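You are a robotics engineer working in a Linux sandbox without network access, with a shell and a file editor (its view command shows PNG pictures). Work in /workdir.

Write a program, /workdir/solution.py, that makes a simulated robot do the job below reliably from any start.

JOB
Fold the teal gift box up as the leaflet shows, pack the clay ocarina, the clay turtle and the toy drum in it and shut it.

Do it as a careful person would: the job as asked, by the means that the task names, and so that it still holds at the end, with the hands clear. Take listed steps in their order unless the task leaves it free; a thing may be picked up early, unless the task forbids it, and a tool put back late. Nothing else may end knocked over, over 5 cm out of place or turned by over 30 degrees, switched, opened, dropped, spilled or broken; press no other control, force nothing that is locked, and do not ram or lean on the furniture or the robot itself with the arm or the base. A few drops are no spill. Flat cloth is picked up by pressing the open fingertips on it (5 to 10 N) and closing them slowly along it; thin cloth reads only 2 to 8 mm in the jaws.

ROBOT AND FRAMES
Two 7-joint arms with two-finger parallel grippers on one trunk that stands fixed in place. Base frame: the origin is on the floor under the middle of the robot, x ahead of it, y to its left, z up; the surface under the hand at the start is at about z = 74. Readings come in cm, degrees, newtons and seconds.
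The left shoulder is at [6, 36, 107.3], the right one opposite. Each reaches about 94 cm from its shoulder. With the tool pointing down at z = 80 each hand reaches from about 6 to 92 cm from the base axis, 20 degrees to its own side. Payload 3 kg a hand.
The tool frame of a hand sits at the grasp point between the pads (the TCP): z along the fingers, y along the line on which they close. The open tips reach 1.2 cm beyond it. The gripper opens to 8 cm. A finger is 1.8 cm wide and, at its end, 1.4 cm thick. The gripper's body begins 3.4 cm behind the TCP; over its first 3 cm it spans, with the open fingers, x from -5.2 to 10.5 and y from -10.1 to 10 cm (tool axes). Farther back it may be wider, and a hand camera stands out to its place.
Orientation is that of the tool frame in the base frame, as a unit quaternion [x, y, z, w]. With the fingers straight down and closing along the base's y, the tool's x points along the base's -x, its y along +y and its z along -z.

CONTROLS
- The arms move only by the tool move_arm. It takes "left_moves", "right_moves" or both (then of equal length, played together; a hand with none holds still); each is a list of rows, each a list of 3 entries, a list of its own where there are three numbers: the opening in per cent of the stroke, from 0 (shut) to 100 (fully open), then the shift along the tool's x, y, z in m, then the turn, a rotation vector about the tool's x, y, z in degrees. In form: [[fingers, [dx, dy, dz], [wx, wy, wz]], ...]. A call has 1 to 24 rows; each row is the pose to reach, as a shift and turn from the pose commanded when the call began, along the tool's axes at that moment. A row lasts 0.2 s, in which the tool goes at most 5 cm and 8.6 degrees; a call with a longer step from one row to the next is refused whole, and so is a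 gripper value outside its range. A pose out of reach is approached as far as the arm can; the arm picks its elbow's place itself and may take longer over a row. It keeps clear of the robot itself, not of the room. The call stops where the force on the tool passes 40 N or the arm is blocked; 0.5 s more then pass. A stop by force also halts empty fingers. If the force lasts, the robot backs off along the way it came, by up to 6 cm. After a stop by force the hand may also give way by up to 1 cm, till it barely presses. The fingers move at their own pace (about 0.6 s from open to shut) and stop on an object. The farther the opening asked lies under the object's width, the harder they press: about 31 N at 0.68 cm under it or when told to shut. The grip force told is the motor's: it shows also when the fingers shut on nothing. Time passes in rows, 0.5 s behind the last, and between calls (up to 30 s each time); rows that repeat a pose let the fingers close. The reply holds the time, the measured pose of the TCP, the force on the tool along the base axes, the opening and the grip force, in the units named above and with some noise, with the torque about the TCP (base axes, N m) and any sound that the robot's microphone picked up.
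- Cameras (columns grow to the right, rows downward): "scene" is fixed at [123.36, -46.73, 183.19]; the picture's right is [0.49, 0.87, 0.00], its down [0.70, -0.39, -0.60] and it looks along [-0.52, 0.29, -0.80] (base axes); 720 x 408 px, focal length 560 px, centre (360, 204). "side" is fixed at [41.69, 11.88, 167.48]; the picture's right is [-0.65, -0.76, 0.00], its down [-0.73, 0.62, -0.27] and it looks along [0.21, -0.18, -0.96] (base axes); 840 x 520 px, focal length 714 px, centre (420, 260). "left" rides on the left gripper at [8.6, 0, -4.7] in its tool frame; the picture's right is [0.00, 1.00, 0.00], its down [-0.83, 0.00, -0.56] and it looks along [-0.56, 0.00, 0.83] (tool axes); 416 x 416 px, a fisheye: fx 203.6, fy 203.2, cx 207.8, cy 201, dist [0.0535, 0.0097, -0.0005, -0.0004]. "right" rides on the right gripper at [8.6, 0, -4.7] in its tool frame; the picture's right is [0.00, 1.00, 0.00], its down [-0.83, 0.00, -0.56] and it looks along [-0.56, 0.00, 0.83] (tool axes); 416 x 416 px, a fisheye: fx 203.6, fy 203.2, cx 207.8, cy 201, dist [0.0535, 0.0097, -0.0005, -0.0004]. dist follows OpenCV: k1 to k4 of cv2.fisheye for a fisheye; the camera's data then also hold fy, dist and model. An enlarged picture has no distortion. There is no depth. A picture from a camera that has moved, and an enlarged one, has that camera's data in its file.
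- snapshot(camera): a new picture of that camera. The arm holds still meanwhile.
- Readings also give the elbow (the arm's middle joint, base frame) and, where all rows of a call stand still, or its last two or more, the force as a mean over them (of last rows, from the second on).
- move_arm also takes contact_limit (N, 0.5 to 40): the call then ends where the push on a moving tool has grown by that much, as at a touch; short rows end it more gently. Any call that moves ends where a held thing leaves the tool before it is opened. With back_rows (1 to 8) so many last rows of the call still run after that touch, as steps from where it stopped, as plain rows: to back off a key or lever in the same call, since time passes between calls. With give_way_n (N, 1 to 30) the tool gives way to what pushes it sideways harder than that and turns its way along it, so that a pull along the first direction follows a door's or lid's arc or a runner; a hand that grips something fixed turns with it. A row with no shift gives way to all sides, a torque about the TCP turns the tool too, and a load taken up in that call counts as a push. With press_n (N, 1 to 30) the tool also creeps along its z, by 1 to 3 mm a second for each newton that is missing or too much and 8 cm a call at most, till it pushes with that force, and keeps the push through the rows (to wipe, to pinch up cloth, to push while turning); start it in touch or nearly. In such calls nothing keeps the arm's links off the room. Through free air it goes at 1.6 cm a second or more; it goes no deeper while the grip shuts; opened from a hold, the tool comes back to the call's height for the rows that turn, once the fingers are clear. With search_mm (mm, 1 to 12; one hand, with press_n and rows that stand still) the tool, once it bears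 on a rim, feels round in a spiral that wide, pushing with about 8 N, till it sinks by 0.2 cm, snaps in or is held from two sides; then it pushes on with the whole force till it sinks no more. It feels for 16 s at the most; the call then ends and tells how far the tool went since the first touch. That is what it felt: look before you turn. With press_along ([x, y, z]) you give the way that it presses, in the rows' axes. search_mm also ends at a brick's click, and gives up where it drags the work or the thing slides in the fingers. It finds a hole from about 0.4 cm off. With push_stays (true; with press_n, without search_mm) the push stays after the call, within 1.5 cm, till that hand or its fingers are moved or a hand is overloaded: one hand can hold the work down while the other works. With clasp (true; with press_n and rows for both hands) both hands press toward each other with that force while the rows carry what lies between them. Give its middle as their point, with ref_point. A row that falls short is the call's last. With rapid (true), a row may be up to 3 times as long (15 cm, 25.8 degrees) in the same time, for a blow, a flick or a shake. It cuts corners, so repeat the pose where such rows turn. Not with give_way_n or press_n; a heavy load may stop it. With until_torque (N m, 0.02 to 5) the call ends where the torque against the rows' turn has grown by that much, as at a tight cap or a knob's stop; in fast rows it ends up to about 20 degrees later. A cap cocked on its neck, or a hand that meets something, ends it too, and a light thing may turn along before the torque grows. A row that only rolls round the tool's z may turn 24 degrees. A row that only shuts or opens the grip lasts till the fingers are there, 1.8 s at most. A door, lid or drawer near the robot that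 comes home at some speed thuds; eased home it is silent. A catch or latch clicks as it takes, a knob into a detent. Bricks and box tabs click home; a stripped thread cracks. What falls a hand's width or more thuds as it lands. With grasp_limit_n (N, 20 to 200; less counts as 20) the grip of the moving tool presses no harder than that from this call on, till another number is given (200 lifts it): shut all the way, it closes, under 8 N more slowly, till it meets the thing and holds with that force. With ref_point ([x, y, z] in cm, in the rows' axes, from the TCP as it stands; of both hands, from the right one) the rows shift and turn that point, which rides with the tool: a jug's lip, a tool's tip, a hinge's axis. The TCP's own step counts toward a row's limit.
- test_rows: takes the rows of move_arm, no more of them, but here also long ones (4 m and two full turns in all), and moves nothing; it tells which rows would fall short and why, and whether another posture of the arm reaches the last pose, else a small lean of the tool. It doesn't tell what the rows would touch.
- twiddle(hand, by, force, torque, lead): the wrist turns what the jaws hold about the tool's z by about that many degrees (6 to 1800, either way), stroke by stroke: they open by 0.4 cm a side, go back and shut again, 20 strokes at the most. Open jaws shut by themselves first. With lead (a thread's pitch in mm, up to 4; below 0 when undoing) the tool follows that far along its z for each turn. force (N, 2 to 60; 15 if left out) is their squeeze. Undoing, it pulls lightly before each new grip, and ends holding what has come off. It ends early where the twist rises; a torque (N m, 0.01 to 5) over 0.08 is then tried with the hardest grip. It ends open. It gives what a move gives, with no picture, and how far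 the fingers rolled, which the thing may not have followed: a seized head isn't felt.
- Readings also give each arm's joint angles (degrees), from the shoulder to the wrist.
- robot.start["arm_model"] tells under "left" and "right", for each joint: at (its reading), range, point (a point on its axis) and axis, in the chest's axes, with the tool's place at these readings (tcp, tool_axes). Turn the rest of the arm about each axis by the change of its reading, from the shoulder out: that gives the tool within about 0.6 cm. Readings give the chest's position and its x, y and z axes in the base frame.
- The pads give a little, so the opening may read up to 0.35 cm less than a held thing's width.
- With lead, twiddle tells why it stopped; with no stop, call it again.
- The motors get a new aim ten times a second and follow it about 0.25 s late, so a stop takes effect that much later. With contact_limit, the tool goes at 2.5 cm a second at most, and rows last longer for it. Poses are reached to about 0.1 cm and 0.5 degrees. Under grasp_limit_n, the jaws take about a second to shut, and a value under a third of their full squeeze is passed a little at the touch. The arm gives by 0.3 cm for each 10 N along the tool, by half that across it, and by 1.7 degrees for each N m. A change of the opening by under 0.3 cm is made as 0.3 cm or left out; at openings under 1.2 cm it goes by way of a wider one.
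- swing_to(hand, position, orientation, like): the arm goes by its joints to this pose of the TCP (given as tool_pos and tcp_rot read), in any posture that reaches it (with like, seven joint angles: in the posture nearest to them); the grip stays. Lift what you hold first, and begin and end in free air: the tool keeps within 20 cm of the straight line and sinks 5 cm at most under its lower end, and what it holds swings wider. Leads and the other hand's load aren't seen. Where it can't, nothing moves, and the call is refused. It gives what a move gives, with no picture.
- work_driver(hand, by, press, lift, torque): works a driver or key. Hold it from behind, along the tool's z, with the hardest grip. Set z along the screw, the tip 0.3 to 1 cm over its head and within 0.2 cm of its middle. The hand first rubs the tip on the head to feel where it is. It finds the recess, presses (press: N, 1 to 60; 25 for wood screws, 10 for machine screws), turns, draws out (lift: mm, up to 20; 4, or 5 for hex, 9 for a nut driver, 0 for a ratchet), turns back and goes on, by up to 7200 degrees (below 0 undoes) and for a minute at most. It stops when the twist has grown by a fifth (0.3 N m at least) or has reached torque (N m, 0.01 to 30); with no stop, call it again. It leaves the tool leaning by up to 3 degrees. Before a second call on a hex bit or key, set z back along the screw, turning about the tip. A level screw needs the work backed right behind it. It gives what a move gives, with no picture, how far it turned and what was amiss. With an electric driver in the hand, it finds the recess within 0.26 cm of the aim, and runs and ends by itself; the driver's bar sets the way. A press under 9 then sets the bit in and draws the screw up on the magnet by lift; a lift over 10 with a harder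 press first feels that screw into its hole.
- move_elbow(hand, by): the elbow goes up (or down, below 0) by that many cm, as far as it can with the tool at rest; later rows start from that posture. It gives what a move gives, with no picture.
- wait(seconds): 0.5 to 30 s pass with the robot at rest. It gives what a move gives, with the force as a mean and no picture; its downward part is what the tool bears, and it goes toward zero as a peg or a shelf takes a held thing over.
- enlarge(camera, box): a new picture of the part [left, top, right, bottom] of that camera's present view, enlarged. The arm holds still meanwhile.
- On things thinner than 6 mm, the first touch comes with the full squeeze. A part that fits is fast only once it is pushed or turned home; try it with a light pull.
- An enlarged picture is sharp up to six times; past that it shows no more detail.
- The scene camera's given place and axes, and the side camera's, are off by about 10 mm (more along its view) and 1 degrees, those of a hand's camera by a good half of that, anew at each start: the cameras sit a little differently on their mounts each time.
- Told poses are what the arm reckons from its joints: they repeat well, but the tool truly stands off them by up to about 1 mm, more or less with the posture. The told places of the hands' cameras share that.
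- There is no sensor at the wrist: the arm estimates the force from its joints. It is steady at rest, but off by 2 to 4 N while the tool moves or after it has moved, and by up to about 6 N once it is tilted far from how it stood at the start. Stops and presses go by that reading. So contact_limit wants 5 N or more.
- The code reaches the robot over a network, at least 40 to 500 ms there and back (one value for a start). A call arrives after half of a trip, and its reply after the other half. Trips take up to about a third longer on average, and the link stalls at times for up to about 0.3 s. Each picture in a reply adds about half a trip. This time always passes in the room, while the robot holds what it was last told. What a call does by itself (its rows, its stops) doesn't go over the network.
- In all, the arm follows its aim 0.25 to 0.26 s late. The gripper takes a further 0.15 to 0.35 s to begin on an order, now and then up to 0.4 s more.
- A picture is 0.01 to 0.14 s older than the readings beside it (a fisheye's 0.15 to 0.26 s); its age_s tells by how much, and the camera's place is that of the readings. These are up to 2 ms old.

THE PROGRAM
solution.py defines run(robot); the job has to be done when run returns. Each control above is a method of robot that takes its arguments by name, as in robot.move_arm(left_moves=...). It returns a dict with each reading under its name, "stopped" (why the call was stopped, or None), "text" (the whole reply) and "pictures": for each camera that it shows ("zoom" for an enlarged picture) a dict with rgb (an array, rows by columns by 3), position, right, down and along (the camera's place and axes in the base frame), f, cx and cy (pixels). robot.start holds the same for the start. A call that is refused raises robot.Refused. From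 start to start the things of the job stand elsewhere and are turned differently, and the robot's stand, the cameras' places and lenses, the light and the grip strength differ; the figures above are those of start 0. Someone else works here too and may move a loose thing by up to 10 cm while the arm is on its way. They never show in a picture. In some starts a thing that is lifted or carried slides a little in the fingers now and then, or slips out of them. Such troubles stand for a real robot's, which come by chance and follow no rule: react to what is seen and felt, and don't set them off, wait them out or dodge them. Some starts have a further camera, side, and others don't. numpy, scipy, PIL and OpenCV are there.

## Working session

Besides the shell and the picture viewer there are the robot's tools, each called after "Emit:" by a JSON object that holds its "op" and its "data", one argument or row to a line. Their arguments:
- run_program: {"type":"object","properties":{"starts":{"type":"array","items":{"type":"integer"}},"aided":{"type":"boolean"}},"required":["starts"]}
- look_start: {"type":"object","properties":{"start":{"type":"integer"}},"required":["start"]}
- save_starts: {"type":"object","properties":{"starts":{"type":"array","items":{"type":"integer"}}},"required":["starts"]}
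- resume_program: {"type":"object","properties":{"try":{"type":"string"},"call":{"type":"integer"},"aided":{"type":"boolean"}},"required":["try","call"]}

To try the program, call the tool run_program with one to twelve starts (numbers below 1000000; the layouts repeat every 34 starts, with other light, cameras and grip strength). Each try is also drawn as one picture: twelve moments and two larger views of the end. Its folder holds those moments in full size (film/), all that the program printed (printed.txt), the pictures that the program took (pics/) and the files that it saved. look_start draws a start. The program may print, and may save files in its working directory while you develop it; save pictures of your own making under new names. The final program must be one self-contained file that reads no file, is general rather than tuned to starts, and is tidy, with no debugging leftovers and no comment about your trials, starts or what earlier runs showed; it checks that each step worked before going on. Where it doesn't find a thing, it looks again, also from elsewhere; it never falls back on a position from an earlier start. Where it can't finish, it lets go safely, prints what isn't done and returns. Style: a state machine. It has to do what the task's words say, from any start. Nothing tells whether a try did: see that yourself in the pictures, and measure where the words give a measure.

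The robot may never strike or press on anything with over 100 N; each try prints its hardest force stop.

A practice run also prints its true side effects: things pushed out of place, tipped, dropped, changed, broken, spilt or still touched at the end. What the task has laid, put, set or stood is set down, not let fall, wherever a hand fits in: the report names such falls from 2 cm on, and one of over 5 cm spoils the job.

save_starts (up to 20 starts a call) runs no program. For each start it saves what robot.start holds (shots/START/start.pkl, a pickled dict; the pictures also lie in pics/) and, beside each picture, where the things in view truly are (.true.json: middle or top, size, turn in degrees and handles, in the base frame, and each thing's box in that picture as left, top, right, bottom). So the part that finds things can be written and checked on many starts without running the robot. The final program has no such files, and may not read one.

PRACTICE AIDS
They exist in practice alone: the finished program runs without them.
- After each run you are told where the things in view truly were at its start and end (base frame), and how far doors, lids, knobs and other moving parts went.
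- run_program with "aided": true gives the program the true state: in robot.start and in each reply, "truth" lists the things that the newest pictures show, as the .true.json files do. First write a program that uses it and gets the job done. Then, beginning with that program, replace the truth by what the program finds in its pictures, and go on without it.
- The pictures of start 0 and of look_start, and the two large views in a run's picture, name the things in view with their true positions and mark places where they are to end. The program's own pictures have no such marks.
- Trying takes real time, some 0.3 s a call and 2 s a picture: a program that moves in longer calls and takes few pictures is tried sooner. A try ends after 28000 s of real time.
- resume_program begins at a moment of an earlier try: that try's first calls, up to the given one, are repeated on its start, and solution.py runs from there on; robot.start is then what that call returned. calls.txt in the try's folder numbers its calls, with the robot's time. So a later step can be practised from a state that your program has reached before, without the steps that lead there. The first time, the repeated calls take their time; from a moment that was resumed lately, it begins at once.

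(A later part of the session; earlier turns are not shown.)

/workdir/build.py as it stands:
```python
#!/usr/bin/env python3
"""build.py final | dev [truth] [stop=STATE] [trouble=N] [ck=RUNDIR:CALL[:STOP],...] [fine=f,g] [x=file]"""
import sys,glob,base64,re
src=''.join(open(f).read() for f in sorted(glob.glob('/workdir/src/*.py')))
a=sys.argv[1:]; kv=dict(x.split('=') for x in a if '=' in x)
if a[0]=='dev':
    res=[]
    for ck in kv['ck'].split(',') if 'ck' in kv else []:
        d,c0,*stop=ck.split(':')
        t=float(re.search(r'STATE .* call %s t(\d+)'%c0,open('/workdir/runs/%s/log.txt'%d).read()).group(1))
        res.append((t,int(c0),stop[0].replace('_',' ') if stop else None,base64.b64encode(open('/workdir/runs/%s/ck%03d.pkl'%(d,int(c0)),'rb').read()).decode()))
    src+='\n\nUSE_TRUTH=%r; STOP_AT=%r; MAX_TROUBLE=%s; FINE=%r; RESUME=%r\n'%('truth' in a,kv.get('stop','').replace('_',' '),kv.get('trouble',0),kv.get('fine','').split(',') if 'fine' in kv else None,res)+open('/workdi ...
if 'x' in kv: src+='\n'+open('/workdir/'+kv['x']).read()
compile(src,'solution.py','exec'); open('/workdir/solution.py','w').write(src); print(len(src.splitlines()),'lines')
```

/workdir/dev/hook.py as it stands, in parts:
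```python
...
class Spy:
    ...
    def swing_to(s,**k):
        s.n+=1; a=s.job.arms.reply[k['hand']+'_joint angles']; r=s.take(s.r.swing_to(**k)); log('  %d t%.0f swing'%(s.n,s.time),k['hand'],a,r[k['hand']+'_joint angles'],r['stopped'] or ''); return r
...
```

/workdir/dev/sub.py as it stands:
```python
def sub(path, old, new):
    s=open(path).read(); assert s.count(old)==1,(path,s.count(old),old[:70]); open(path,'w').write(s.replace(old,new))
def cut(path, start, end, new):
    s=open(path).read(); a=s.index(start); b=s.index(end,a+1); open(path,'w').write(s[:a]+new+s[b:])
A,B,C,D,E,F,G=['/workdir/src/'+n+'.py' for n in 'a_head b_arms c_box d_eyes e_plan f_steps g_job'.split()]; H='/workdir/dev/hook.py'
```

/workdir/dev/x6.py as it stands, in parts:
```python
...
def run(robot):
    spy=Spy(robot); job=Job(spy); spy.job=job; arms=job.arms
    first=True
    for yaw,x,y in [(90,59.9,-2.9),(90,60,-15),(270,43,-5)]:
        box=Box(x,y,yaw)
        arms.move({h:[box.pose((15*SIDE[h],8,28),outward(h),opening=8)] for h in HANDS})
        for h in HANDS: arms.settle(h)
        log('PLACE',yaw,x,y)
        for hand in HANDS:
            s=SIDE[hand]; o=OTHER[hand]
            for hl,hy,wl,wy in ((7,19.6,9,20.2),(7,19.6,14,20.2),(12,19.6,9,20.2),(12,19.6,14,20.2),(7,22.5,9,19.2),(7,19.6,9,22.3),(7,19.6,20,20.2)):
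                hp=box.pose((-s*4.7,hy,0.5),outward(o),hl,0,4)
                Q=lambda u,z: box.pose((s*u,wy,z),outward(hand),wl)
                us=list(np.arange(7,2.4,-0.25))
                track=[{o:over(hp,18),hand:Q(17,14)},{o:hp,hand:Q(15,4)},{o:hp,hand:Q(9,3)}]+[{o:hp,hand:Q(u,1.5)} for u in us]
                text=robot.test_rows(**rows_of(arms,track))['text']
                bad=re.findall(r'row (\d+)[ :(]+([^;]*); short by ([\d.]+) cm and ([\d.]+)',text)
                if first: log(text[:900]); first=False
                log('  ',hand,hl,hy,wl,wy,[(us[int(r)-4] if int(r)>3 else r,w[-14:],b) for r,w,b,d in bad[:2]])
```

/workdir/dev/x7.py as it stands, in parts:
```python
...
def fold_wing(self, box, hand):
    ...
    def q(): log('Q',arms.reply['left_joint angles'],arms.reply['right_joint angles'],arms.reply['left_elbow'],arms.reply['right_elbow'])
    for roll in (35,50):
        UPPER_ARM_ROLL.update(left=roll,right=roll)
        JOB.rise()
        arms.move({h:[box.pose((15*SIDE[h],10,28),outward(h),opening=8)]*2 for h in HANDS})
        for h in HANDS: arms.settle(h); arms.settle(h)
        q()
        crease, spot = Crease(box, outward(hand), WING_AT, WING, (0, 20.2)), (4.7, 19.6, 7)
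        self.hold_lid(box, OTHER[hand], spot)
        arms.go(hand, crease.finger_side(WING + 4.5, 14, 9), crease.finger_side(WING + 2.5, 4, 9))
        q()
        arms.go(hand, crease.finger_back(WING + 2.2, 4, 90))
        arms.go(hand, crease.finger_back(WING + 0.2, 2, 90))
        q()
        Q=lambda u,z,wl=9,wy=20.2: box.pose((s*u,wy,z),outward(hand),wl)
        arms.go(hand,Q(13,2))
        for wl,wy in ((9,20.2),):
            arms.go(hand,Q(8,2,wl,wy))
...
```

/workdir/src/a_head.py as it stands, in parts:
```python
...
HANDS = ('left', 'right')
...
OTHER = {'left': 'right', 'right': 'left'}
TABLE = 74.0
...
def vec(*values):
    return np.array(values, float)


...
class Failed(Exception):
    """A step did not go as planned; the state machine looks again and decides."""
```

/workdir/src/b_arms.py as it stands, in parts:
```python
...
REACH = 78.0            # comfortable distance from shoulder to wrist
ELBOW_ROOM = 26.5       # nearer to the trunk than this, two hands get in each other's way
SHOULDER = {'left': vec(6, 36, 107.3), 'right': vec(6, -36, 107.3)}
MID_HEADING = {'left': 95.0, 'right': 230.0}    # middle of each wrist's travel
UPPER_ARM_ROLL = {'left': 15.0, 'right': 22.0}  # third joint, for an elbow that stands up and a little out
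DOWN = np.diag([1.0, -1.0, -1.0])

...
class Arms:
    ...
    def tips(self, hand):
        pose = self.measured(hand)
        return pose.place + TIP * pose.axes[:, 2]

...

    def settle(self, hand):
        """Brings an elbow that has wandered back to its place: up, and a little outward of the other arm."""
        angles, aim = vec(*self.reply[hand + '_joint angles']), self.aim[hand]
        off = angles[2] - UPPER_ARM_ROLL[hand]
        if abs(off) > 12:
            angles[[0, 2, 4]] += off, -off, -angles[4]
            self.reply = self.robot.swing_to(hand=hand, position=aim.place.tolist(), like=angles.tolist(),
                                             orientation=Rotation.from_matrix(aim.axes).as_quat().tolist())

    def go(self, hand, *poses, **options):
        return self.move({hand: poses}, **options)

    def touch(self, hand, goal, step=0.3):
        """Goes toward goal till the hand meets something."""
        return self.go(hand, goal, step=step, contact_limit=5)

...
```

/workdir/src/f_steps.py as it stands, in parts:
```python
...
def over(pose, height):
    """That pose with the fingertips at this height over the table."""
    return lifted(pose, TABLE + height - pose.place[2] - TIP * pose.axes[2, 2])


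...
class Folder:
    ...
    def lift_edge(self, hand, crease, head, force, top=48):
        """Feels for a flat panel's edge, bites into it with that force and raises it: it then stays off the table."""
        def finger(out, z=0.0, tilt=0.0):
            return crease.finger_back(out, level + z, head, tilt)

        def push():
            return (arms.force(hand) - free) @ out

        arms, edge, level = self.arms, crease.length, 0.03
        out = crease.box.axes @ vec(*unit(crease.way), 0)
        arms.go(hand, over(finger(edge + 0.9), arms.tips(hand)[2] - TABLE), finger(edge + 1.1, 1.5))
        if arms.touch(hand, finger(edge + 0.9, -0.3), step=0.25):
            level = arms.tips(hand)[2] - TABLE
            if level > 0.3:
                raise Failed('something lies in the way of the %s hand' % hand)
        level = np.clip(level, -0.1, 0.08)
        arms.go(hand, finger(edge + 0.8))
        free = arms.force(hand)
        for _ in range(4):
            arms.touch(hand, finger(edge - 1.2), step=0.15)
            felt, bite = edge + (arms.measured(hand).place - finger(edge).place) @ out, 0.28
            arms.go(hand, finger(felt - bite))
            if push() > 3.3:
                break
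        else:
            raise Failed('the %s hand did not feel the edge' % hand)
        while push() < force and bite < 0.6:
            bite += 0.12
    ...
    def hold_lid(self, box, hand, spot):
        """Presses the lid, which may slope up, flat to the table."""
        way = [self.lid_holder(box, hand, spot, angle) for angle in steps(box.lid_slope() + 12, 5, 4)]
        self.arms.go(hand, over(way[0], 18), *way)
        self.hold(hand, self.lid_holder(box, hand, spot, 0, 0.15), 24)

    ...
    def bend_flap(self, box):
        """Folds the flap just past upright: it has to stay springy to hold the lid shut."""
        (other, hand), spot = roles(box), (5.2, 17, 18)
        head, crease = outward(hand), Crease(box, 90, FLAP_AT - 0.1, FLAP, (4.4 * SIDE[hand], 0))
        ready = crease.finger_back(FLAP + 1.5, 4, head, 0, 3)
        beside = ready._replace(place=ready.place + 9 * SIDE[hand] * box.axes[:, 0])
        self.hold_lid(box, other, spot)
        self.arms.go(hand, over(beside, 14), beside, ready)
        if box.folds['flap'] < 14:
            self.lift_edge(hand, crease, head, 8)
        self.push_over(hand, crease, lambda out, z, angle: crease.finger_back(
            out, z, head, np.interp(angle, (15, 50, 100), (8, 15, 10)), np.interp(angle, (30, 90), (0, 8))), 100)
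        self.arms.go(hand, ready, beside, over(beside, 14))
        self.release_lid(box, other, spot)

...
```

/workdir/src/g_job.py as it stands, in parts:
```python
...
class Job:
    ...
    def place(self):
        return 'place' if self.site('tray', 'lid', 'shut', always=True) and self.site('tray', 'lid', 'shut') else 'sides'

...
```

```bash
cd /workdir && PYTHONPATH=dev python3 - <<'E'
from sub import *
sub(B,"""ELBOW_ROOM = 26.5 ""","""ELBOW_ROOM = 28.5 """)
sub(B,"""UPPER_ARM_ROLL = {'left': 15.0, 'right': 22.0}  # third joint, for an elbow that stands up and a little out
""","""ELBOWS_UP = {'left': 15.0, 'right': 22.0}       # third joint, for elbows that stand up and only a little out
ELBOWS_OUT = {'left': 42.0, 'right': 42.0}      # the same, for forearms that keep apart close to the trunk
""")
sub(B,'''    def settle(self, hand):
        """Brings an elbow that has wandered back to its place: up, and a little outward of the other arm."""
        angles, aim = vec(*self.reply[hand + '_joint angles']), self.aim[hand]
        off = angles[2] - UPPER_ARM_ROLL[hand]
        if abs(off) > 12:
            angles[[0, 2, 4]] += off, -off, -angles[4]
            self.reply = self.robot.swing_to(hand=hand, position=aim.place.tolist(), like=angles.tolist(),
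                                             orientation=Rotation.from_matrix(aim.axes).as_quat().tolist())
''','''    def set_elbows(self, rolls):
        """Brings the elbows, which wander, to that posture. The hands have to be in free air."""
        for hand, aim in self.aim.items():
            angles = vec(*self.reply[hand + '_joint angles'])
            off = angles[2] - rolls[hand]
            if abs(off) > 12:
                angles[[0, 2, 4]] += off, -off, -angles[4]
                self.reply = self.robot.swing_to(hand=hand, position=aim.place.tolist(), like=angles.tolist(),
                                                 orientation=Rotation.from_matrix(aim.axes).as_quat().tolist())
''')
sub(G,'''        for hand in HANDS:
            self.arms.settle(hand)
''','''        self.arms.set_elbows(ELBOWS_UP)
''')
sub(F,'''        self.hold_lid(box, other, spot)
        self.arms.go(hand, over(beside, 14), beside, ready)
''','''        self.arms.set_elbows(ELBOWS_OUT)
        self.hold_lid(box, other, spot)
        self.arms.go(hand, over(beside, 14), beside, ready)
''')
sub(F,'''        self.hold_lid(box, OTHER[hand], spot)
''','''        self.arms.set_elbows(ELBOWS_OUT)
        self.hold_lid(box, OTHER[hand], spot)
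''')
sub(F,"level = np.clip(level, -0.1, 0.08)","level = np.clip(level + 0.04, -0.05, 0.09)")
sub(F,"arms, edge, level = self.arms, crease.length, 0.03","arms, edge, level = self.arms, crease.length, 0.0")
E
grep -n "settle\|UPPER_ARM" src/*.py
./build.py dev ck=052_start36:295 trouble=3
```

```text
1619 lines
```

Emit:
{"op": "resume_program", "data": {
  "try": "052_start36",
  "call": 295,
  "aided": true
}}

```text
start 36: the program ran to its end; ended at 943 s after 132 calls; force stops 2, the hardest at 40 N; side effects: none; picture: runs/056_start36/film.png
truly, at the start (base frame, cm): teal gift box middle [59.5, -3.9, 74.1], turned 91.0 degrees; clay ocarina middle [64.4, 14.5, 75.1], turned -19.0 degrees; teal gift box inside top [59.3, -3.9, 74.3], turned 91.0 degrees; clay turtle middle [65.9, 21.5, 75.1], turned 170.0 degrees; toy drum middle [43.8, 14.4, 75.1], turned 152.0 degrees; leaflet middle [59.8, 38.0, 87.3], turned 5.0 degrees; teal gift box left side middle [59.7, -14.1, 74.1], turned to -0.0 degrees (shut 90.0, open 0.0); teal gift box left front ear middle [69.5, -13.9, 74.1], turned to -0.0 degrees (shut 90.0, open 0.0); teal gift box front wall middle [69.2, -3.7, 74.1], turned to -0.0 degrees (shut 90.0, open 0.0); teal gift box wall top middle [72.1, -3.6, 74.1], turned to -0.0 degrees (shut 90.0, open 0.0); teal gift box left back ear middle [50.0, -14.4, 74.1], turned to 0.0 degrees (shut 90.0, open 0.0); teal gift box back wall middle [49.7, -4.2, 74.1], turned to -0.0 degrees (shut 90.0, open 0.0); teal gift box inner wall middle [74.9, -3.5, 74.1], turned to 0.0 degrees (shut 90.0, open 0.0); teal gift box right side middle [59.2, 6.3, 74.1], turned to -0.0 degrees (shut 90.0, open 0.0); teal gift box right front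 ear middle [68.9, 6.5, 74.1], turned to -0.0 degrees (shut 90.0, open 0.0); teal gift box right back ear middle [49.5, 6.0, 74.1], turned to 0.0 degrees (shut 90.0, open 0.0)
truly, at the end (base frame, cm): teal gift box middle [60.6, -2.6, 74.1], turned 88.0 degrees; clay ocarina middle [58.8, -6.0, 75.4], turned -46.0 degrees; teal gift box inside top [60.5, -2.6, 74.3], turned 88.0 degrees; clay turtle middle [59.4, -0.3, 75.4], turned -57.0 degrees; toy drum middle [63.9, -2.8, 75.4], turned -84.0 degrees; teal gift box right lid wing middle [60.4, 4.7, 77.1], turned to 87.9 degrees (shut 90.0, open 0.0); teal gift box left lid wing middle [59.9, -9.8, 77.1], turned to 88.1 degrees (shut 90.0, open 0.0); teal gift box right side middle [60.9, 5.1, 76.7], turned to 89.5 degrees (shut 90.0, open 0.0); teal gift box left side middle [60.3, -10.3, 76.7], turned to 89.5 degrees (shut 90.0, open 0.0); teal gift box lid middle [59.9, -2.6, 79.1], turned to 93.8 degrees (shut 90.0, open 0.0); teal gift box right back ear middle [54.0, 2.5, 76.7], turned to 89.7 degrees (shut 90.0, open 0.0); teal gift box left back ear middle [53.6, -7.2, 76.7], turned to 89.5 degrees (shut 90.0, open 0.0); teal gift box wall top middle [67.5, -2.8, 79.3], turned to 83.0 degrees (shut 90.0, open 0.0); teal gift box back wall middle [53.4, -2.3, 76.7], turned to 87.6 degrees (shut 90.0, open 0.0); teal gift box lid flap middle [66.6, -2.8, 76.8], turned to 85.9 degrees (shut 90.0, open 0.0); teal gift box inner wall middle [67.1, -2.8, 76.8], turned to 96.2 degrees (shut 90.0, open 0.0)
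truly, parts that move: teal gift box left side turns from 90 (shut) to 0 (open) degrees: -0 at the start, -0 to 89.5 on the way, 89.5 at the end; teal gift box left front ear turns from 90 (shut) to 0 (open) degrees: -0 at the start, -0 to -0 on the way, -0 at the end; teal gift box front wall turns from 90 (shut) to 0 (open) degrees: -0 at the start, -0 to 89.5 on the way, 89.5 at the end; teal gift box wall top turns from 90 (shut) to 0 (open) degrees: -0 at the start, -0 to 83 on the way, 83 at the end; teal gift box left back ear turns from 90 (shut) to 0 (open) degrees: 0 at the start, 0 to 90 on the way, 89.5 at the end; teal gift box back wall turns from 90 (shut) to 0 (open) degrees: -0 at the start, -0 to 90.5 on the way, 87.6 at the end; teal gift box inner wall turns from 90 (shut) to 0 (open) degrees: 0 at the start, 0 to 96.3 on the way, 96.2 at the end; teal gift box right side turns from 90 (shut) to 0 (open) degrees: -0 at the start, -0 to 89.5 on the way, 89.5 at the end
Trouble with wings: stopped in row 8 (right hand): the force on the tool passed its limit at 40 N (the readings are from after the stop); the commanded pose is now the measured one
Trouble with wings: stopped in row 8 (right hand): the force on the tool passed its limit at 40 N (the readings are from after the stop); the commanded pose is now the measured one
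The box is folded, packed and shut.
```

```bash
cd /workdir && cut -c1-190 runs/056_start36/log.txt | grep -v -E "views_from|rise/|swing|resync|^FULL"
```

```text
STATE wings call 295 t659
  298 t667 hold_lid/send  L(4.75 19.53 1.47|-0 -0 1|4.0) box 0.1 0.6 t22 iw=96
  299 t668 hold/send  L(4.76 19.59 1.16|-0 1 -1|4.0) box 0.1 0.7 t24 
  300 t669 touch/send*  L(4.70 19.63 0.40|0 1 1|4.0) box 0.1 0.9 t27 
  301 t671 press/send  L(4.69 19.62 0.35|5 5 24|4.0) box 0.1 0.9 t27 
  302 t674 fold_wing/send  R(-14.89 20.24 3.77|1 -1 -1|0.0) box 0.1 0.9 t27 
  303 t677 fold_wing/send  R(-14.90 20.21 3.91|1 -0 -0|0.0) box 0.1 0.9 t27 
  304 t680 lift_edge/send  R(-13.83 20.15 1.44|-1 0 0|0.0) box 0.1 0.9 t27 
  305 t682 touch/send*  R(-13.63 20.18 0.01|1 -1 -1|0.8) box 0.1 0.9 t27  stopped in row 8 (right hand): the force on the tool passed its limit at 40 N (the readings are from after the stop)
## Trouble with wings: stopped in row 8 (right hand): the force on the tool passed its limit at 40 N (the readings are from after the stop); the commanded pose is now the measured one
  306 t684 let_go/send  L(4.72 19.56 2.31|0 -0 1|4.0) R(-13.62 20.13 1.98|0 -1 -2|0.0) box 0.1 0.5 t19 
LOOK 312 (59.8 -2.8 89.3) mis 0.030 cpu 0.3 err 0.03 0.03 0.3 bw=26/27 l=-0/-1 f=48/48 lw=89/88 rw=2/1
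TOYS oca(17.5 -4.4)e0.1 tur(24.1 -6.1)e0.5 dru(16.9 16.2)e0.2
STATE wings call 312 t693
  315 t702 hold_lid/send  L(4.71 19.53 1.48|-0 1 2|4.0) box 0.0 0.5 t21 
  316 t703 hold/send  L(4.71 19.56 1.22|-0 1 1|4.0) box 0.0 0.6 t23 
  317 t704 touch/send*  L(4.72 19.57 0.38|-1 -1 1|4.0) box 0.0 0.8 t27 
  318 t706 press/send  L(4.72 19.56 0.33|4 5 24|4.0) box 0.0 0.8 t27 
  319 t709 fold_wing/send  R(-14.88 20.12 3.91|1 -0 0|0.0) box 0.0 0.8 t27 
  320 t712 fold_wing/send  R(-14.94 20.10 4.02|1 -0 -0|0.0) box 0.0 0.8 t27 
  321 t714 lift_edge/send  R(-13.76 20.14 1.49|0 1 1|0.0) box 0.0 0.8 t27 
  322 t716 touch/send*  R(-13.70 20.01 -0.01|1 -1 2|0.0) box 0.1 0.8 t27  stopped in row 8 (right hand): the force on the tool passed its limit at 40 N (the readings are from after the stop)
## Trouble with wings: stopped in row 8 (right hand): the force on the tool passed its limit at 40 N (the readings are from after the stop); the commanded pose is now the measured one
  323 t718 let_go/send  L(4.73 19.57 2.30|0 -0 0|4.0) R(-13.69 20.06 2.00|1 0 0|0.0) box 0.0 0.4 t19 
LOOK 329 (59.8 -2.8 89.2) mis 0.031 cpu 0.3 err 0.06 0.03 0.2 bw=26/27 l=0/-1 f=48/48 lw=89/88 rw=2/1
TOYS oca(17.4 -4.4)e0.1 tur(24.0 -6.1)e0.4 dru(16.8 16.2)e0.2
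STATE wings call 329 t727
  332 t736 hold_lid/send  L(4.71 19.56 1.46|-1 -1 2|4.0) box 0.1 0.5 t21 
  333 t737 hold/send  L(4.74 19.57 1.20|-1 1 1|4.0) box 0.1 0.6 t23 
  334 t738 touch/send*  L(4.75 19.61 0.39|1 0 2|4.0) box 0.0 0.8 t26 
  335 t740 press/send  L(4.73 19.58 0.32|6 6 26|4.0) box 0.0 0.8 t26 
  336 t743 fold_wing/send  R(-14.79 20.04 3.83|-0 -1 1|0.0) box 0.0 0.8 t26 
  337 t746 fold_wing/send  R(-14.88 20.05 3.92|1 -0 -1|0.0) box 0.0 0.8 t26 
  338 t748 lift_edge/send  R(-13.77 20.01 1.41|2 1 1|0.0) box 0.0 0.8 t26 
  339 t750 touch/send*  R(-13.58 20.05 0.00|0 0 1|0.0) box 0.0 0.8 t26 
  340 t751 lift_edge/send  R(-13.52 20.15 0.01|1 0 -0|0.0) box 0.0 0.8 t26 
  341 t754 touch/send*  R(-12.83 20.11 0.00|-1 -0 -1|0.0) box 0.0 0.8 t26 
  342 t754 lift_edge/send  R(-12.63 20.17 0.05|-3 -1 -1|0.0) box 0.0 0.8 t26 
  343 t755 lift_edge/send  R(-12.61 20.19 0.05|-8 -2 -1|0.0) box 0.0 0.8 t26 
  344 t759 lift_edge/send  R(-11.23 20.26 2.72|1 1 1|0.0) box 0.0 0.8 t26 rw=11
  345 t761 lift_edge/send  R(-13.85 20.14 1.96|2 1 0|0.0) box 0.0 0.8 t26 
  346 t764 push_over/send  R(-12.18 20.18 0.25|-0 1 -1|0.0) box 0.0 0.8 t26 
  347 t770 push_over/send  R(-5.76 20.10 2.19|-2 1 3|0.0) box 0.0 0.8 t26 rw=137
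  348 t772 push_over/send  R(-4.87 20.11 0.65|3 -1 6|0.0) box 0.0 0.8 t26 rw=170
  349 t775 push_over/send  R(-8.97 20.19 3.09|2 -0 1|0.0) box 0.0 0.8 t26 rw=88
  350 t777 fold_wing/send  R(-17.97 14.05 15.90|-0 -1 -1|0.0) box 0.0 0.8 t26 
  351 t781 release_lid/send  L(4.70 13.08 13.16|-1 -0 2|4.0) 
LOOK 356 (59.9 -2.8 89.2) mis 0.036 cpu 0.2 err -0.02 0.06 0.2 bw=26/26 l=0/-0 f=48/48 lw=91/88 rw=89/88
TOYS oca(17.4 -4.3)e0.1 tur(24.1 -6.0)e0.4 dru(16.8 16.2)e0.2
STATE wings call 356 t785
STATE pack call 356 t785
  357 t788 stand_aside/send  R(-33.40 11.53 34.93|1 1 -2|7.9) 
  358 t791 pick_up/send  L(17.40 -4.34 9.44|1 1 2|7.3) fw=90
  360 t794 pick_up/send  L(17.43 -4.42 3.27|1 0 2|7.3) 
  361 t796 touch/send  L(17.40 -4.36 0.46|1 0 2|7.3) 
  362 t798 grip/send  L(17.41 -4.36 0.46|1 0 2|4.4) 
  363 t802 lay_in/send  L(-3.38 1.63 7.49|-0 -0 0|4.4) 
  364 t804 lay_in/send  L(-3.42 1.61 2.26|-0 1 3|4.4) 
  365 t806 touch/send*  L(-3.39 1.54 0.79|-0 -1 3|4.4) 
  366 t808 lay_in/send  L(-3.39 1.54 0.79|-0 -1 2|5.3) 
  367 t810 lay_in/send  L(-3.43 1.56 6.75|1 0 -0|5.3) 
LOOK 372 (59.9 -2.8 89.1) mis 0.037 cpu 0.1 err -0.00 0.08 0.1 bw=26/26 l=1/-0 f=48/48 lw=90/88 rw=88/88
TOYS tur(24.1 -6.0)e0.4 dru(16.8 16.3)e0.1 oca(-3.4 1.6)e0.2
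STATE pack call 372 t815
  373 t819 stand_aside/send  R(-33.29 11.29 34.99|-0 1 -2|7.9) 
  374 t824 pick_up/send  L(24.10 -5.94 9.46|0 0 1|7.3) 
  376 t827 pick_up/send  L(24.11 -6.32 3.25|-0 -0 1|7.3) 
  377 t828 touch/send  L(24.15 -6.31 0.47|1 0 1|7.3) 
  378 t831 grip/send  L(24.15 -6.30 0.45|1 0 1|4.1) 
  379 t837 lay_in/send  L(2.89 1.67 7.46|0 -0 1|4.1) 
  380 t839 lay_in/send  L(2.94 1.65 2.24|-0 1 2|4.1) 
  381 t841 touch/send*  L(2.88 1.58 0.73|0 0 1|4.1) 
  382 t843 lay_in/send  L(2.92 1.64 0.80|1 -0 3|5.0) 
  383 t845 lay_in/send  L(2.97 1.62 6.68|-0 1 0|5.0) 
LOOK 388 (59.9 -2.8 89.2) mis 0.045 cpu 0.1 err -0.04 0.00 0.2 bw=26/26 l=0/-0 f=48/48 lw=91/88 rw=89/88
TOYS dru(16.9 16.2)e0.1 oca(-3.4 1.6)e0.3 tur(2.7 1.7)e0.5
STATE pack call 388 t851
  389 t854 stand_aside/send  R(-33.43 11.44 34.99|1 0 -1|7.9) 
  390 t857 pick_up/send  L(16.90 16.25 9.44|-0 -2 2|7.1) 
  392 t859 pick_up/send  L(16.92 16.22 3.27|-0 0 1|7.1) 
  393 t861 touch/send  L(16.95 16.21 0.47|-1 0 1|7.1) 
  394 t864 grip/send  L(16.94 16.22 0.48|-1 -0 1|4.1) 
  395 t869 lay_in/send  L(-0.17 -2.88 7.55|0 -0 1|4.1) 
  396 t871 lay_in/send  L(-0.11 -2.94 2.23|0 1 2|4.1) 
  397 t873 touch/send*  L(-0.12 -2.93 0.77|-1 1 2|4.1) 
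  398 t875 lay_in/send  L(-0.13 -2.93 0.77|-1 1 2|5.0) 
  399 t877 lay_in/send  L(-0.10 -2.90 6.74|-1 -2 2|5.0) 
LOOK 404 (59.9 -2.8 89.1) mis 0.050 cpu 0.1 err -0.01 -0.01 0.1 bw=25/26 l=1/-0 f=48/48 lw=91/88 rw=88/88
TOYS oca(-3.4 1.6)e0.2 tur(2.8 1.8)e0.6 dru(-0.2 -2.8)e0.2
STATE pack call 404 t883
STATE shut call 404 t883
  405 t887 hold_front/send  R(-10.71 -7.10 16.05|1 1 -1|7.9) 
  406 t889 hold/send  R(-10.82 -7.14 6.12|1 -0 0|7.9) 
  407 t891 touch/send*  R(-10.81 -7.12 5.33|2 -0 0|7.9) 
  408 t892 press/send  R(-10.78 -7.27 5.21|-1 3 14|7.9) box -0.0 -0.0 t1 
  409 t895 shut/send  L(3.02 27.00 11.08|1 -1 2|2.3) box -0.0 -0.0 t1 
  410 t901 through/send  L(3.00 11.42 19.33|-0 0 2|3.3) lbe=88 rbe=88 f=64 l=7 bw=73
  411 t904 through/send  L(2.95 0.79 16.95|-1 0 3|3.6) f=60 l=28
  412 t906 shut/send  R(-18.73 -8.81 8.27|1 2 -1|7.9) f=58 bw=90
  413 t909 through/send  L(3.01 -3.71 13.27|0 1 2|3.5) l=52
  414 t914 shut/send  R(-21.90 14.01 11.97|0 -1 -0|7.9) 
  415 t918 shut/send  R(0.03 9.95 3.96|0 1 0|7.9) box 0.3 0.3 t0 
  416 t919 shut/send  R(0.04 8.00 3.95|-0 4 -1|7.9) box 0.3 -0.0 t0 f=68 l=50
  417 t923 through/send  L(2.93 -4.10 9.19|0 -3 5|3.1) f=102 l=68 bw=88
  418 t925 through/send  L(2.93 -4.47 7.28|1 -3 4|3.1) f=106 l=77
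  419 t927 through/send  L(2.92 -5.56 7.77|0 -1 2|4.6) box 0.2 -0.7 t0 f=93 l=82
  420 t930 shut/send  R(-20.01 14.07 13.95|1 1 -1|7.9) box 0.2 -0.7 t0 
  421 t933 through/send  L(2.93 -5.74 5.51|-0 0 5|4.6) box 0.2 -0.7 t0 f=86 l=94
  422 t935 shut/send  L(2.94 -5.71 6.94|-1 0 1|4.6) box 0.2 -0.7 t0 
LOOK 427 (60.6 -2.6 87.9) mis 0.050 cpu 0.2 err 0.04 0.03 -0.1 bw=87/88 l=93/94 f=60/86 lw=98/88 rw=88/88
TOYS oca?(-3.6 2.3)e0.6 tur?(2.6 2.5)e1.3 dru?(-0.3 -2.1)e1.2
## The box is folded, packed and shut.
END t942 lw=88 rw=88 lbe=90 rbe=90 f=86 ls=90 rs=90 l=94 bw=88 wt=83 iw=96 fw=90 lfe=90
```

View /workdir/runs/056_start36/film.png

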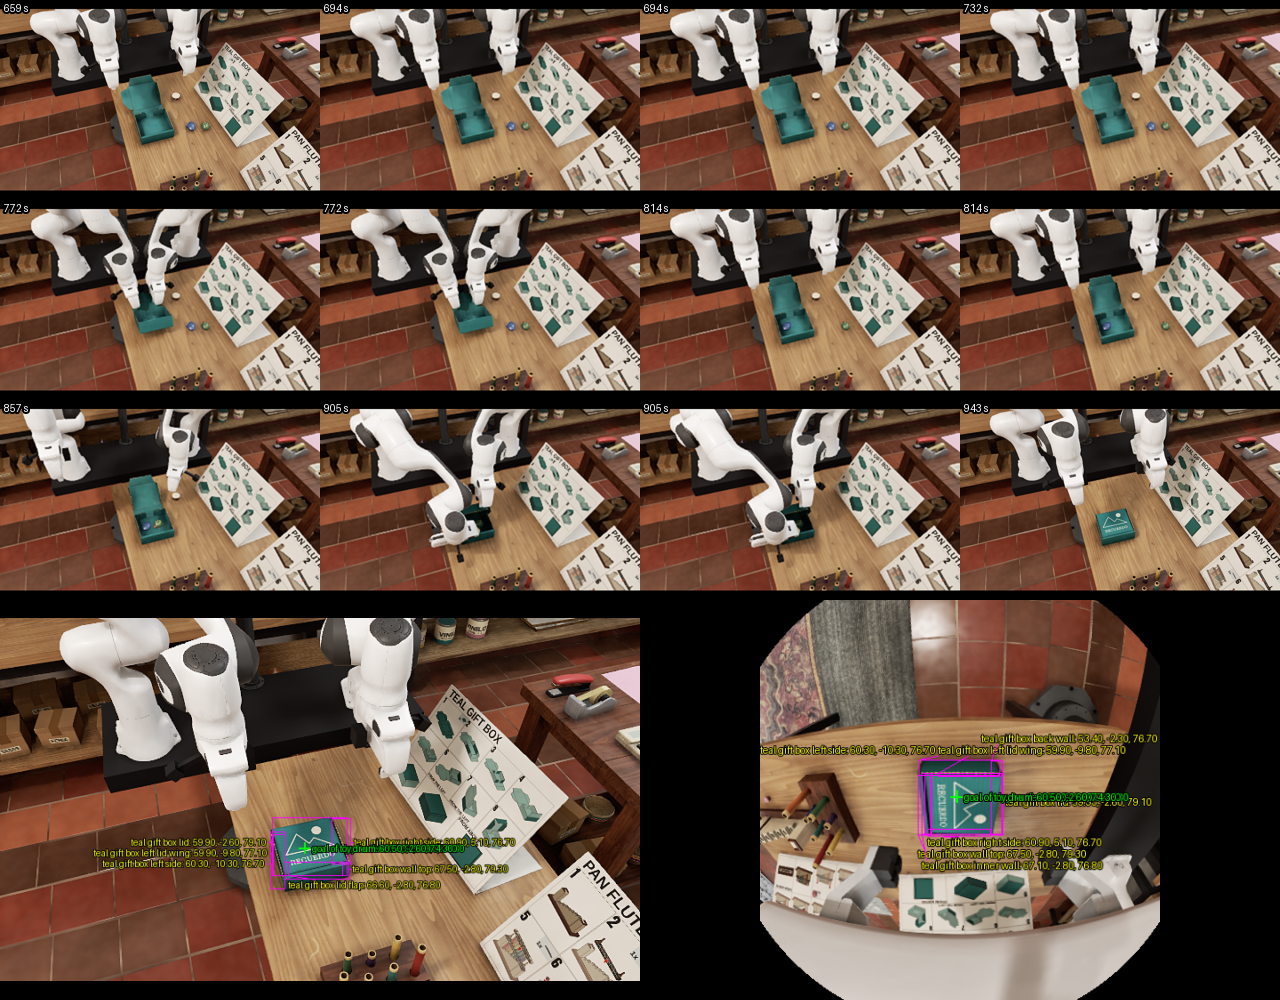

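```bash
cd /workdir && PYTHONPATH=dev python3 - <<'E'
from sub import *
sub(F,'''        if arms.touch(hand, finger(edge + 0.9, -0.3), step=0.25):
            level = arms.tips(hand)[2] - TABLE
            if level > 0.3:
                raise Failed('something lies in the way of the %s hand' % hand)
        level = np.clip(level + 0.04, -0.05, 0.09)
''','''        if arms.touch(hand, finger(edge + 0.9, 0.3), step=0.25):
            raise Failed('something lies in the way of the %s hand' % hand)
        if arms.touch(hand, finger(edge + 0.9, -0.25), step=0.06):
            level = np.clip(arms.tips(hand)[2] - TABLE + 0.02, -0.08, 0.08)
''')
sub(F,"""        for _ in range(4):
            arms.touch(hand, finger(edge - 1.2), step=0.15)""","""        for _ in range(6):
            arms.touch(hand, finger(edge - 1.2), step=0.15)""")
E
./build.py dev ck=043_start60:177,041_start47:128,049_start60:187 trouble=3 stop=back_wall; grep STATE runs/043_start60/log.txt runs/041_start47/log.txt runs/049_start60/log.txt
```

```text
1618 lines
runs/043_start60/log.txt:STATE sides call 31 t53
runs/043_start60/log.txt:STATE sides call 51 t98
runs/043_start60/log.txt:STATE sides call 71 t144
runs/043_start60/log.txt:STATE sides call 92 t189
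runs/043_start60/log.txt:STATE ears call 92 t189
runs/043_start60/log.txt:STATE ears call 110 t233
runs/043_start60/log.txt:STATE ears call 128 t277
runs/043_start60/log.txt:STATE front wall call 128 t277
runs/043_start60/log.txt:STATE front wall call 146 t318
runs/043_start60/log.txt:STATE front wall call 160 t352
runs/043_start60/log.txt:STATE inner wall call 160 t352
runs/043_start60/log.txt:STATE inner wall call 177 t393
runs/041_start47/log.txt:STATE survey call 0 t0
runs/041_start47/log.txt:STATE place call 10 t12
runs/041_start47/log.txt:STATE sides call 20 t31
runs/041_start47/log.txt:STATE sides call 42 t73
runs/041_start47/log.txt:STATE sides call 64 t117
runs/041_start47/log.txt:STATE ears call 64 t117
runs/041_start47/log.txt:STATE ears call 80 t157
runs/041_start47/log.txt:STATE ears call 96 t198
runs/041_start47/log.txt:STATE front wall call 96 t198
runs/041_start47/log.txt:STATE front wall call 114 t235
runs/041_start47/log.txt:STATE front wall call 128 t269
runs/041_start47/log.txt:STATE inner wall call 128 t269
runs/041_start47/log.txt:STATE inner wall call 146 t309
runs/041_start47/log.txt:STATE inner wall call 165 t349
runs/049_start60/log.txt:STATE inner wall call 160 t353
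runs/049_start60/log.txt:STATE tabs call 187 t406
runs/049_start60/log.txt:STATE inner wall call 199 t427
runs/049_start60/log.txt:STATE inner wall call 220 t473
runs/049_start60/log.txt:STATE inner wall call 242 t520
```

Emit:
{"op": "resume_program", "data": {
  "try": "043_start60",
  "call": 177,
  "aided": true
}}

```text
start 60: the program ran to its end; ended at 764 s after 169 calls; force stops 0; side effects: none; picture: runs/057_start60/film.png
truly, at the start (base frame, cm): teal gift box middle [69.2, -2.0, 74.1], turned 93.0 degrees; clay ocarina middle [89.9, 13.2, 75.1], turned 107.0 degrees; teal gift box inside top [69.0, -2.0, 74.3], turned 93.0 degrees; clay turtle middle [64.6, 16.7, 75.1], turned 131.0 degrees; toy drum middle [56.0, 17.5, 75.1], turned -102.0 degrees; leaflet middle [65.0, 32.3, 87.3], turned 0.0 degrees; teal gift box left back ear middle [60.0, -12.7, 74.1], turned to 0.0 degrees (shut 90.0, open 0.0); teal gift box left lid wing middle [50.4, -12.0, 74.1], turned to 0.0 degrees (shut 90.0, open 0.0); teal gift box left side middle [69.7, -12.2, 74.1], turned to -0.0 degrees (shut 90.0, open 0.0); teal gift box right lid wing middle [49.5, 6.2, 74.1], turned to 0.0 degrees (shut 90.0, open 0.0); teal gift box back wall middle [59.5, -2.5, 74.1], turned to -0.0 degrees (shut 90.0, open 0.0); teal gift box lid middle [50.3, -2.9, 74.1], turned to 0.0 degrees (shut 90.0, open 0.0); teal gift box right back ear middle [59.0, 7.7, 74.1], turned to 0.0 degrees (shut 90.0, open 0.0); teal gift box left front ear middle [79.4, -11.7, 74.1], turned to -0.0 degrees (shut 90.0, open 0.0); teal gift box lid flap middle [41.5, -3.3, 74.1], turned to 0.0 degrees (shut 90.0, open 0.0); teal gift box right side middle [68.7, 8.2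, 74.1], turned to -0.0 degrees (shut 90.0, open 0.0)
truly, at the end (base frame, cm): teal gift box middle [56.9, -12.9, 74.2], turned 90.0 degrees; clay ocarina middle [89.9, 13.2, 75.1], turned 107.0 degrees; teal gift box inside top [56.8, -12.9, 74.3], turned 90.0 degrees; clay turtle middle [64.6, 16.7, 75.1], turned 131.0 degrees; toy drum middle [56.0, 17.5, 75.1], turned -102.0 degrees; teal gift box right back ear middle [49.8, -7.9, 76.9], turned to 83.9 degrees (shut 90.0, open 0.0); teal gift box left back ear middle [49.9, -17.9, 76.9], turned to 84.8 degrees (shut 90.0, open 0.0); teal gift box right side middle [56.9, -5.1, 76.7], turned to 86.6 degrees (shut 90.0, open 0.0); teal gift box left side middle [57.0, -20.7, 76.7], turned to 86.4 degrees (shut 90.0, open 0.0); teal gift box right lid wing middle [37.7, -3.8, 74.2], turned to 0.4 degrees (shut 90.0, open 0.0); teal gift box left lid wing middle [37.7, -22.1, 74.2], turned to 0.0 degrees (shut 90.0, open 0.0); teal gift box back wall middle [47.2, -12.9, 74.2], turned to 0.1 degrees (shut 90.0, open 0.0); teal gift box left front ear middle [64.0, -17.8, 76.9], turned to 85.4 degrees (shut 90.0, open 0.0); teal gift box right front ear middle [64.0, -8.0, 76.9], turned to 84.8 degrees (shut 90.0, open 0.0); teal gift box inner wall middle [64.6, -12.9, 79.4], turned to 65.3 degrees (shut 90.0, open 0.0); teal gift box lid middle [38.0, -12.9, 74.1], turned to -0.2 degrees (shut 90.0, open 0.0)
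truly, parts that move: teal gift box left back ear turns from 90 (shut) to 0 (open) degrees: 0 at the start, 0 to 94.5 on the way, 84.8 at the end; teal gift box left lid wing turns from 90 (shut) to 0 (open) degrees: 0 at the start, 0 to 0.1 on the way, 0 at the end; teal gift box left side turns from 90 (shut) to 0 (open) degrees: -0 at the start, -0 to 92 on the way, 86.4 at the end; teal gift box right lid wing turns from 90 (shut) to 0 (open) degrees: 0 at the start, 0 to 0.4 on the way, 0.4 at the end; teal gift box back wall turns from 90 (shut) to 0 (open) degrees: -0 at the start, -0 to 2.7 on the way, 0.1 at the end; teal gift box lid turns from 90 (shut) to 0 (open) degrees: 0 at the start, -0.4 to 0 on the way, -0.2 at the end; teal gift box right back ear turns from 90 (shut) to 0 (open) degrees: 0 at the start, 0 to 93.9 on the way, 83.9 at the end; teal gift box left front ear turns from 90 (shut) to 0 (open) degrees: -0 at the start, -0 to 90.1 on the way, 85.4 at the end
Not done: inner wall, tabs, back wall, wings, pack, shut
```

```bash
cd /workdir && cut -c1-190 runs/057_start60/log.txt | grep -v -E "views_from|rise/|swing|resync|^FULL|TOYS" | head -70
```

```text
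STATE inner wall call 177 t394
  178 t396 tuck_front/send  R(-3.03 -10.70 12.10|-1 1 -3|7.8) wt=54 fw=51
  179 t400 hold_ears/send  L(-0.06 7.34 6.60|-1 1 1|8.0) 
  180 t403 touch/send*  L(-0.15 7.37 5.34|-2 4 0|8.0) ls=85
  181 t408 press/send  L(0.01 7.23 4.72|1 1 13|5.1) rbe=89 rs=92 ls=92 lfe=89 rfe=88
  182 t409 press/send  L(0.01 7.21 4.70|2 2 15|5.0) 
  183 t412 tuck_front/send  R(-2.95 -10.75 5.05|1 0 0|7.8) 
  184 t416 tuck_front/send  R(-2.97 -5.50 5.33|-1 1 -1|4.8) box -0.2 -0.1 t2 bw=2 fw=81
  185 t419 tuck_front/send  R(-2.93 -6.36 1.39|-1 3 4|4.2) iw=102 wt=50 fw=87
  186 t422 seat_tabs/send  R(-2.93 -6.75 1.25|-1 3 -0|1.9) box -0.2 -0.1 t1 iw=112 wt=58 fw=90
  187 t424 grip/send  R(-3.00 -6.86 1.30|-2 -2 -1|0.9) box -0.2 -0.1 t1 iw=117 wt=62
  188 t426 seat_tabs/send  R(-2.94 -6.74 1.30|-4 2 -2|1.6) box -0.2 -0.1 t1 iw=108 wt=65
  189 t427 touch/send*  R(-2.94 -6.74 1.03|-3 2 -1|1.6) 
  190 t429 press/send  R(-2.93 -6.80 1.00|-6 7 9|1.6) wt=68
  191 t431 press/send  R(-2.92 -6.90 0.96|-5 2 9|0.9) iw=110
  192 t433 press/send  R(-2.95 -7.00 0.98|-6 6 18|2.0) iw=104
  193 t434 seat_tabs/send  R(-2.94 -6.80 1.88|-1 2 -0|2.0) 
  194 t437 tuck_front/send  R(-3.01 -12.51 12.07|-1 1 -2|4.6) iw=102
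  195 t438 tuck_front/send  L(-0.11 7.37 6.86|-1 1 2|5.0) rbe=85 rs=85 ls=85 lfe=85 rfe=85 iw=62 wt=52 fw=52
LOOK 199 (57.8 -12.6 89.5) mis 0.028 cpu 0.3 err -0.15 0.06 0.5 ls=88/85 rs=86/85 fw=56/52 wt=49/52 iw=66/62
STATE inner wall call 199 t443
  200 t446 tuck_front/send  R(-3.04 -10.77 12.05|-1 1 -0|8.0) 
  201 t450 hold_ears/send  L(0.03 7.08 6.72|-0 0 0|7.8) 
  202 t452 touch/send*  L(-0.06 7.12 5.39|-2 1 -0|8.0) box -0.3 0.1 t0 lbe=86
  203 t457 press/send  L(-0.09 7.08 4.73|1 2 14|5.0) box -0.3 -0.0 t0 rs=92 ls=92 lfe=89 rfe=89
  204 t459 press/send  L(-0.09 7.07 4.72|2 3 16|5.0) box -0.3 -0.0 t0 
  205 t461 tuck_front/send  R(-2.97 -10.75 5.03|-2 0 1|8.0) box -0.3 -0.0 t0 
  206 t464 tuck_front/send  R(-2.94 -5.56 5.37|-3 1 -3|4.8) box -0.3 -0.0 t1 fw=82
  207 t468 tuck_front/send  R(-2.99 -6.48 1.37|-1 3 0|4.2) box -0.3 -0.0 t0 iw=106 wt=47 fw=88
  208 t471 seat_tabs/send  R(-2.99 -6.79 1.26|-2 2 -2|1.8) box -0.3 -0.0 t0 iw=115 wt=56 fw=90
  209 t472 grip/send  R(-2.99 -6.88 1.27|-1 1 -2|0.9) box -0.3 -0.0 t1 iw=119 wt=60
  210 t474 seat_tabs/send  R(-2.97 -6.84 1.27|-1 3 -2|1.6) box -0.3 -0.0 t0 iw=110 wt=63
  211 t475 touch/send*  R(-2.96 -6.76 1.05|-2 2 -1|1.6) box -0.3 -0.0 t0 
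  212 t477 press/send  R(-2.96 -6.86 1.00|-4 7 10|1.6) box -0.3 -0.0 t0 
  213 t479 press/send  R(-2.96 -6.91 0.98|-3 3 8|0.9) box -0.3 -0.0 t0 iw=111 wt=69
  214 t482 press/send  R(-2.96 -6.97 0.95|-4 6 19|2.1) box -0.3 -0.0 t0 iw=102 wt=72
  215 t483 seat_tabs/send  R(-2.98 -6.80 1.99|-1 0 -1|2.0) box -0.3 -0.0 t0 
  216 t485 tuck_front/send  R(-3.08 -12.57 12.00|-0 -0 -4|4.6) box -0.3 -0.0 t0 iw=93
  217 t486 tuck_front/send  L(0.05 7.09 6.88|-2 1 1|5.0) box -0.3 -0.0 t0 lbe=84 rbe=85 rs=86 ls=86 lfe=85 rfe=85 iw=64 wt=51 fw=52
LOOK 221 (57.8 -12.9 89.8) mis 0.032 cpu 0.2 err -0.10 0.02 -0.2 ls=89/86 rs=87/86 fw=58/52 wt=41/51 iw=74/64
STATE inner wall call 221 t491
  222 t495 tuck_front/send  R(-3.09 -10.76 12.02|-2 3 -2|8.0) 
  223 t499 hold_ears/send  L(-0.05 7.16 6.74|-1 3 1|8.0) 
  224 t501 touch/send*  L(-0.12 7.18 5.12|-2 1 1|8.0) lbe=88 rbe=88
  225 t507 press/send  L(-0.07 7.12 4.47|2 2 13|4.9) box -0.6 -0.2 t0 rs=91 ls=92 lfe=89 rfe=88
  226 t508 press/send  L(-0.07 7.12 4.44|2 1 18|4.9) box -0.6 -0.2 t0 
  227 t511 tuck_front/send  R(-2.97 -10.79 4.96|-1 0 -0|8.0) box -0.6 -0.2 t0 
  228 t515 tuck_front/send  R(-3.05 -5.66 5.28|-1 1 -2|4.8) box -0.6 -0.2 t1 fw=82
  229 t518 tuck_front/send  R(-2.97 -6.52 1.28|-2 2 2|4.2) box -0.6 -0.2 t0 iw=103 fw=88
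  230 t521 seat_tabs/send  R(-3.00 -6.86 1.24|-1 3 -1|1.9) box -0.6 -0.2 t0 iw=112 wt=59
  231 t523 grip/send  R(-3.05 -6.93 1.27|1 1 -1|0.9) box -0.7 -0.1 t0 iw=117 wt=63
  232 t525 seat_tabs/send  R(-3.02 -6.80 1.15|1 3 -2|1.6) box -0.7 -0.1 t0 iw=108 wt=66
  233 t526 touch/send*  R(-3.01 -6.82 1.01|-1 1 0|1.6) box -0.7 -0.1 t0 
  234 t528 press/send  R(-2.98 -6.92 0.98|-2 4 8|1.6) box -0.7 -0.1 t0 wt=70
  235 t530 press/send  R(-2.97 -6.93 0.98|-1 4 10|0.9) box -0.7 -0.1 t0 iw=110
  236 t532 press/send  R(-2.99 -7.02 0.96|-3 7 19|2.1) box -0.7 -0.1 t0 iw=101 wt=72
  237 t533 seat_tabs/send  R(-3.07 -6.90 2.07|-0 1 -3|2.0) box -0.7 -0.1 t0 
  238 t536 tuck_front/send  R(-3.01 -12.49 12.04|0 -1 -1|4.6) box -0.7 -0.1 t0 iw=88
  239 t537 tuck_front/send  L(-0.03 7.18 6.50|-2 2 1|5.0) box -0.6 -0.2 t0 lbe=84 rbe=85 rs=86 ls=86 lfe=85 rfe=85 iw=65 wt=51 fw=52
LOOK 243 (58.0 -13.4 89.9) mis 0.032 cpu 0.2 err -0.14 0.04 -0.1 ls=89/86 rs=87/86 fw=57/52 wt=43/51 iw=73/65
STATE inner wall call 243 t542
  244 t545 tuck_front/send  R(-3.02 -10.76 11.96|-1 1 0|8.0) 
  245 t549 hold_ears/send  L(-0.00 7.09 6.70|-2 2 -0|7.8) 
  246 t551 touch/send*  L(-0.03 7.15 5.09|-1 2 1|8.0) lbe=89 rbe=89
  247 t556 press/send  L(-0.02 7.10 4.49|2 1 13|5.0) box -0.6 -0.1 t0 lbe=91 rs=91 ls=92 lfe=89 rfe=88
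  248 t558 press/send  L(-0.01 7.07 4.47|3 1 15|5.0) box -0.6 -0.1 t0 
  249 t559 tuck_front/send  R(-2.94 -10.80 5.01|-0 1 1|8.0) box -0.6 -0.1 t0 
  250 t563 tuck_front/send  R(-2.95 -5.56 5.27|-0 0 -2|4.8) box -0.6 -0.1 t0 fw=82
  251 t567 tuck_front/send  R(-2.87 -6.47 1.28|-1 2 -0|4.1) box -0.6 -0.1 t0 iw=104 fw=88
  252 t570 seat_tabs/send  R(-2.92 -6.80 1.24|-1 4 -2|1.8) box -0.6 -0.1 t0 iw=113 wt=59
```

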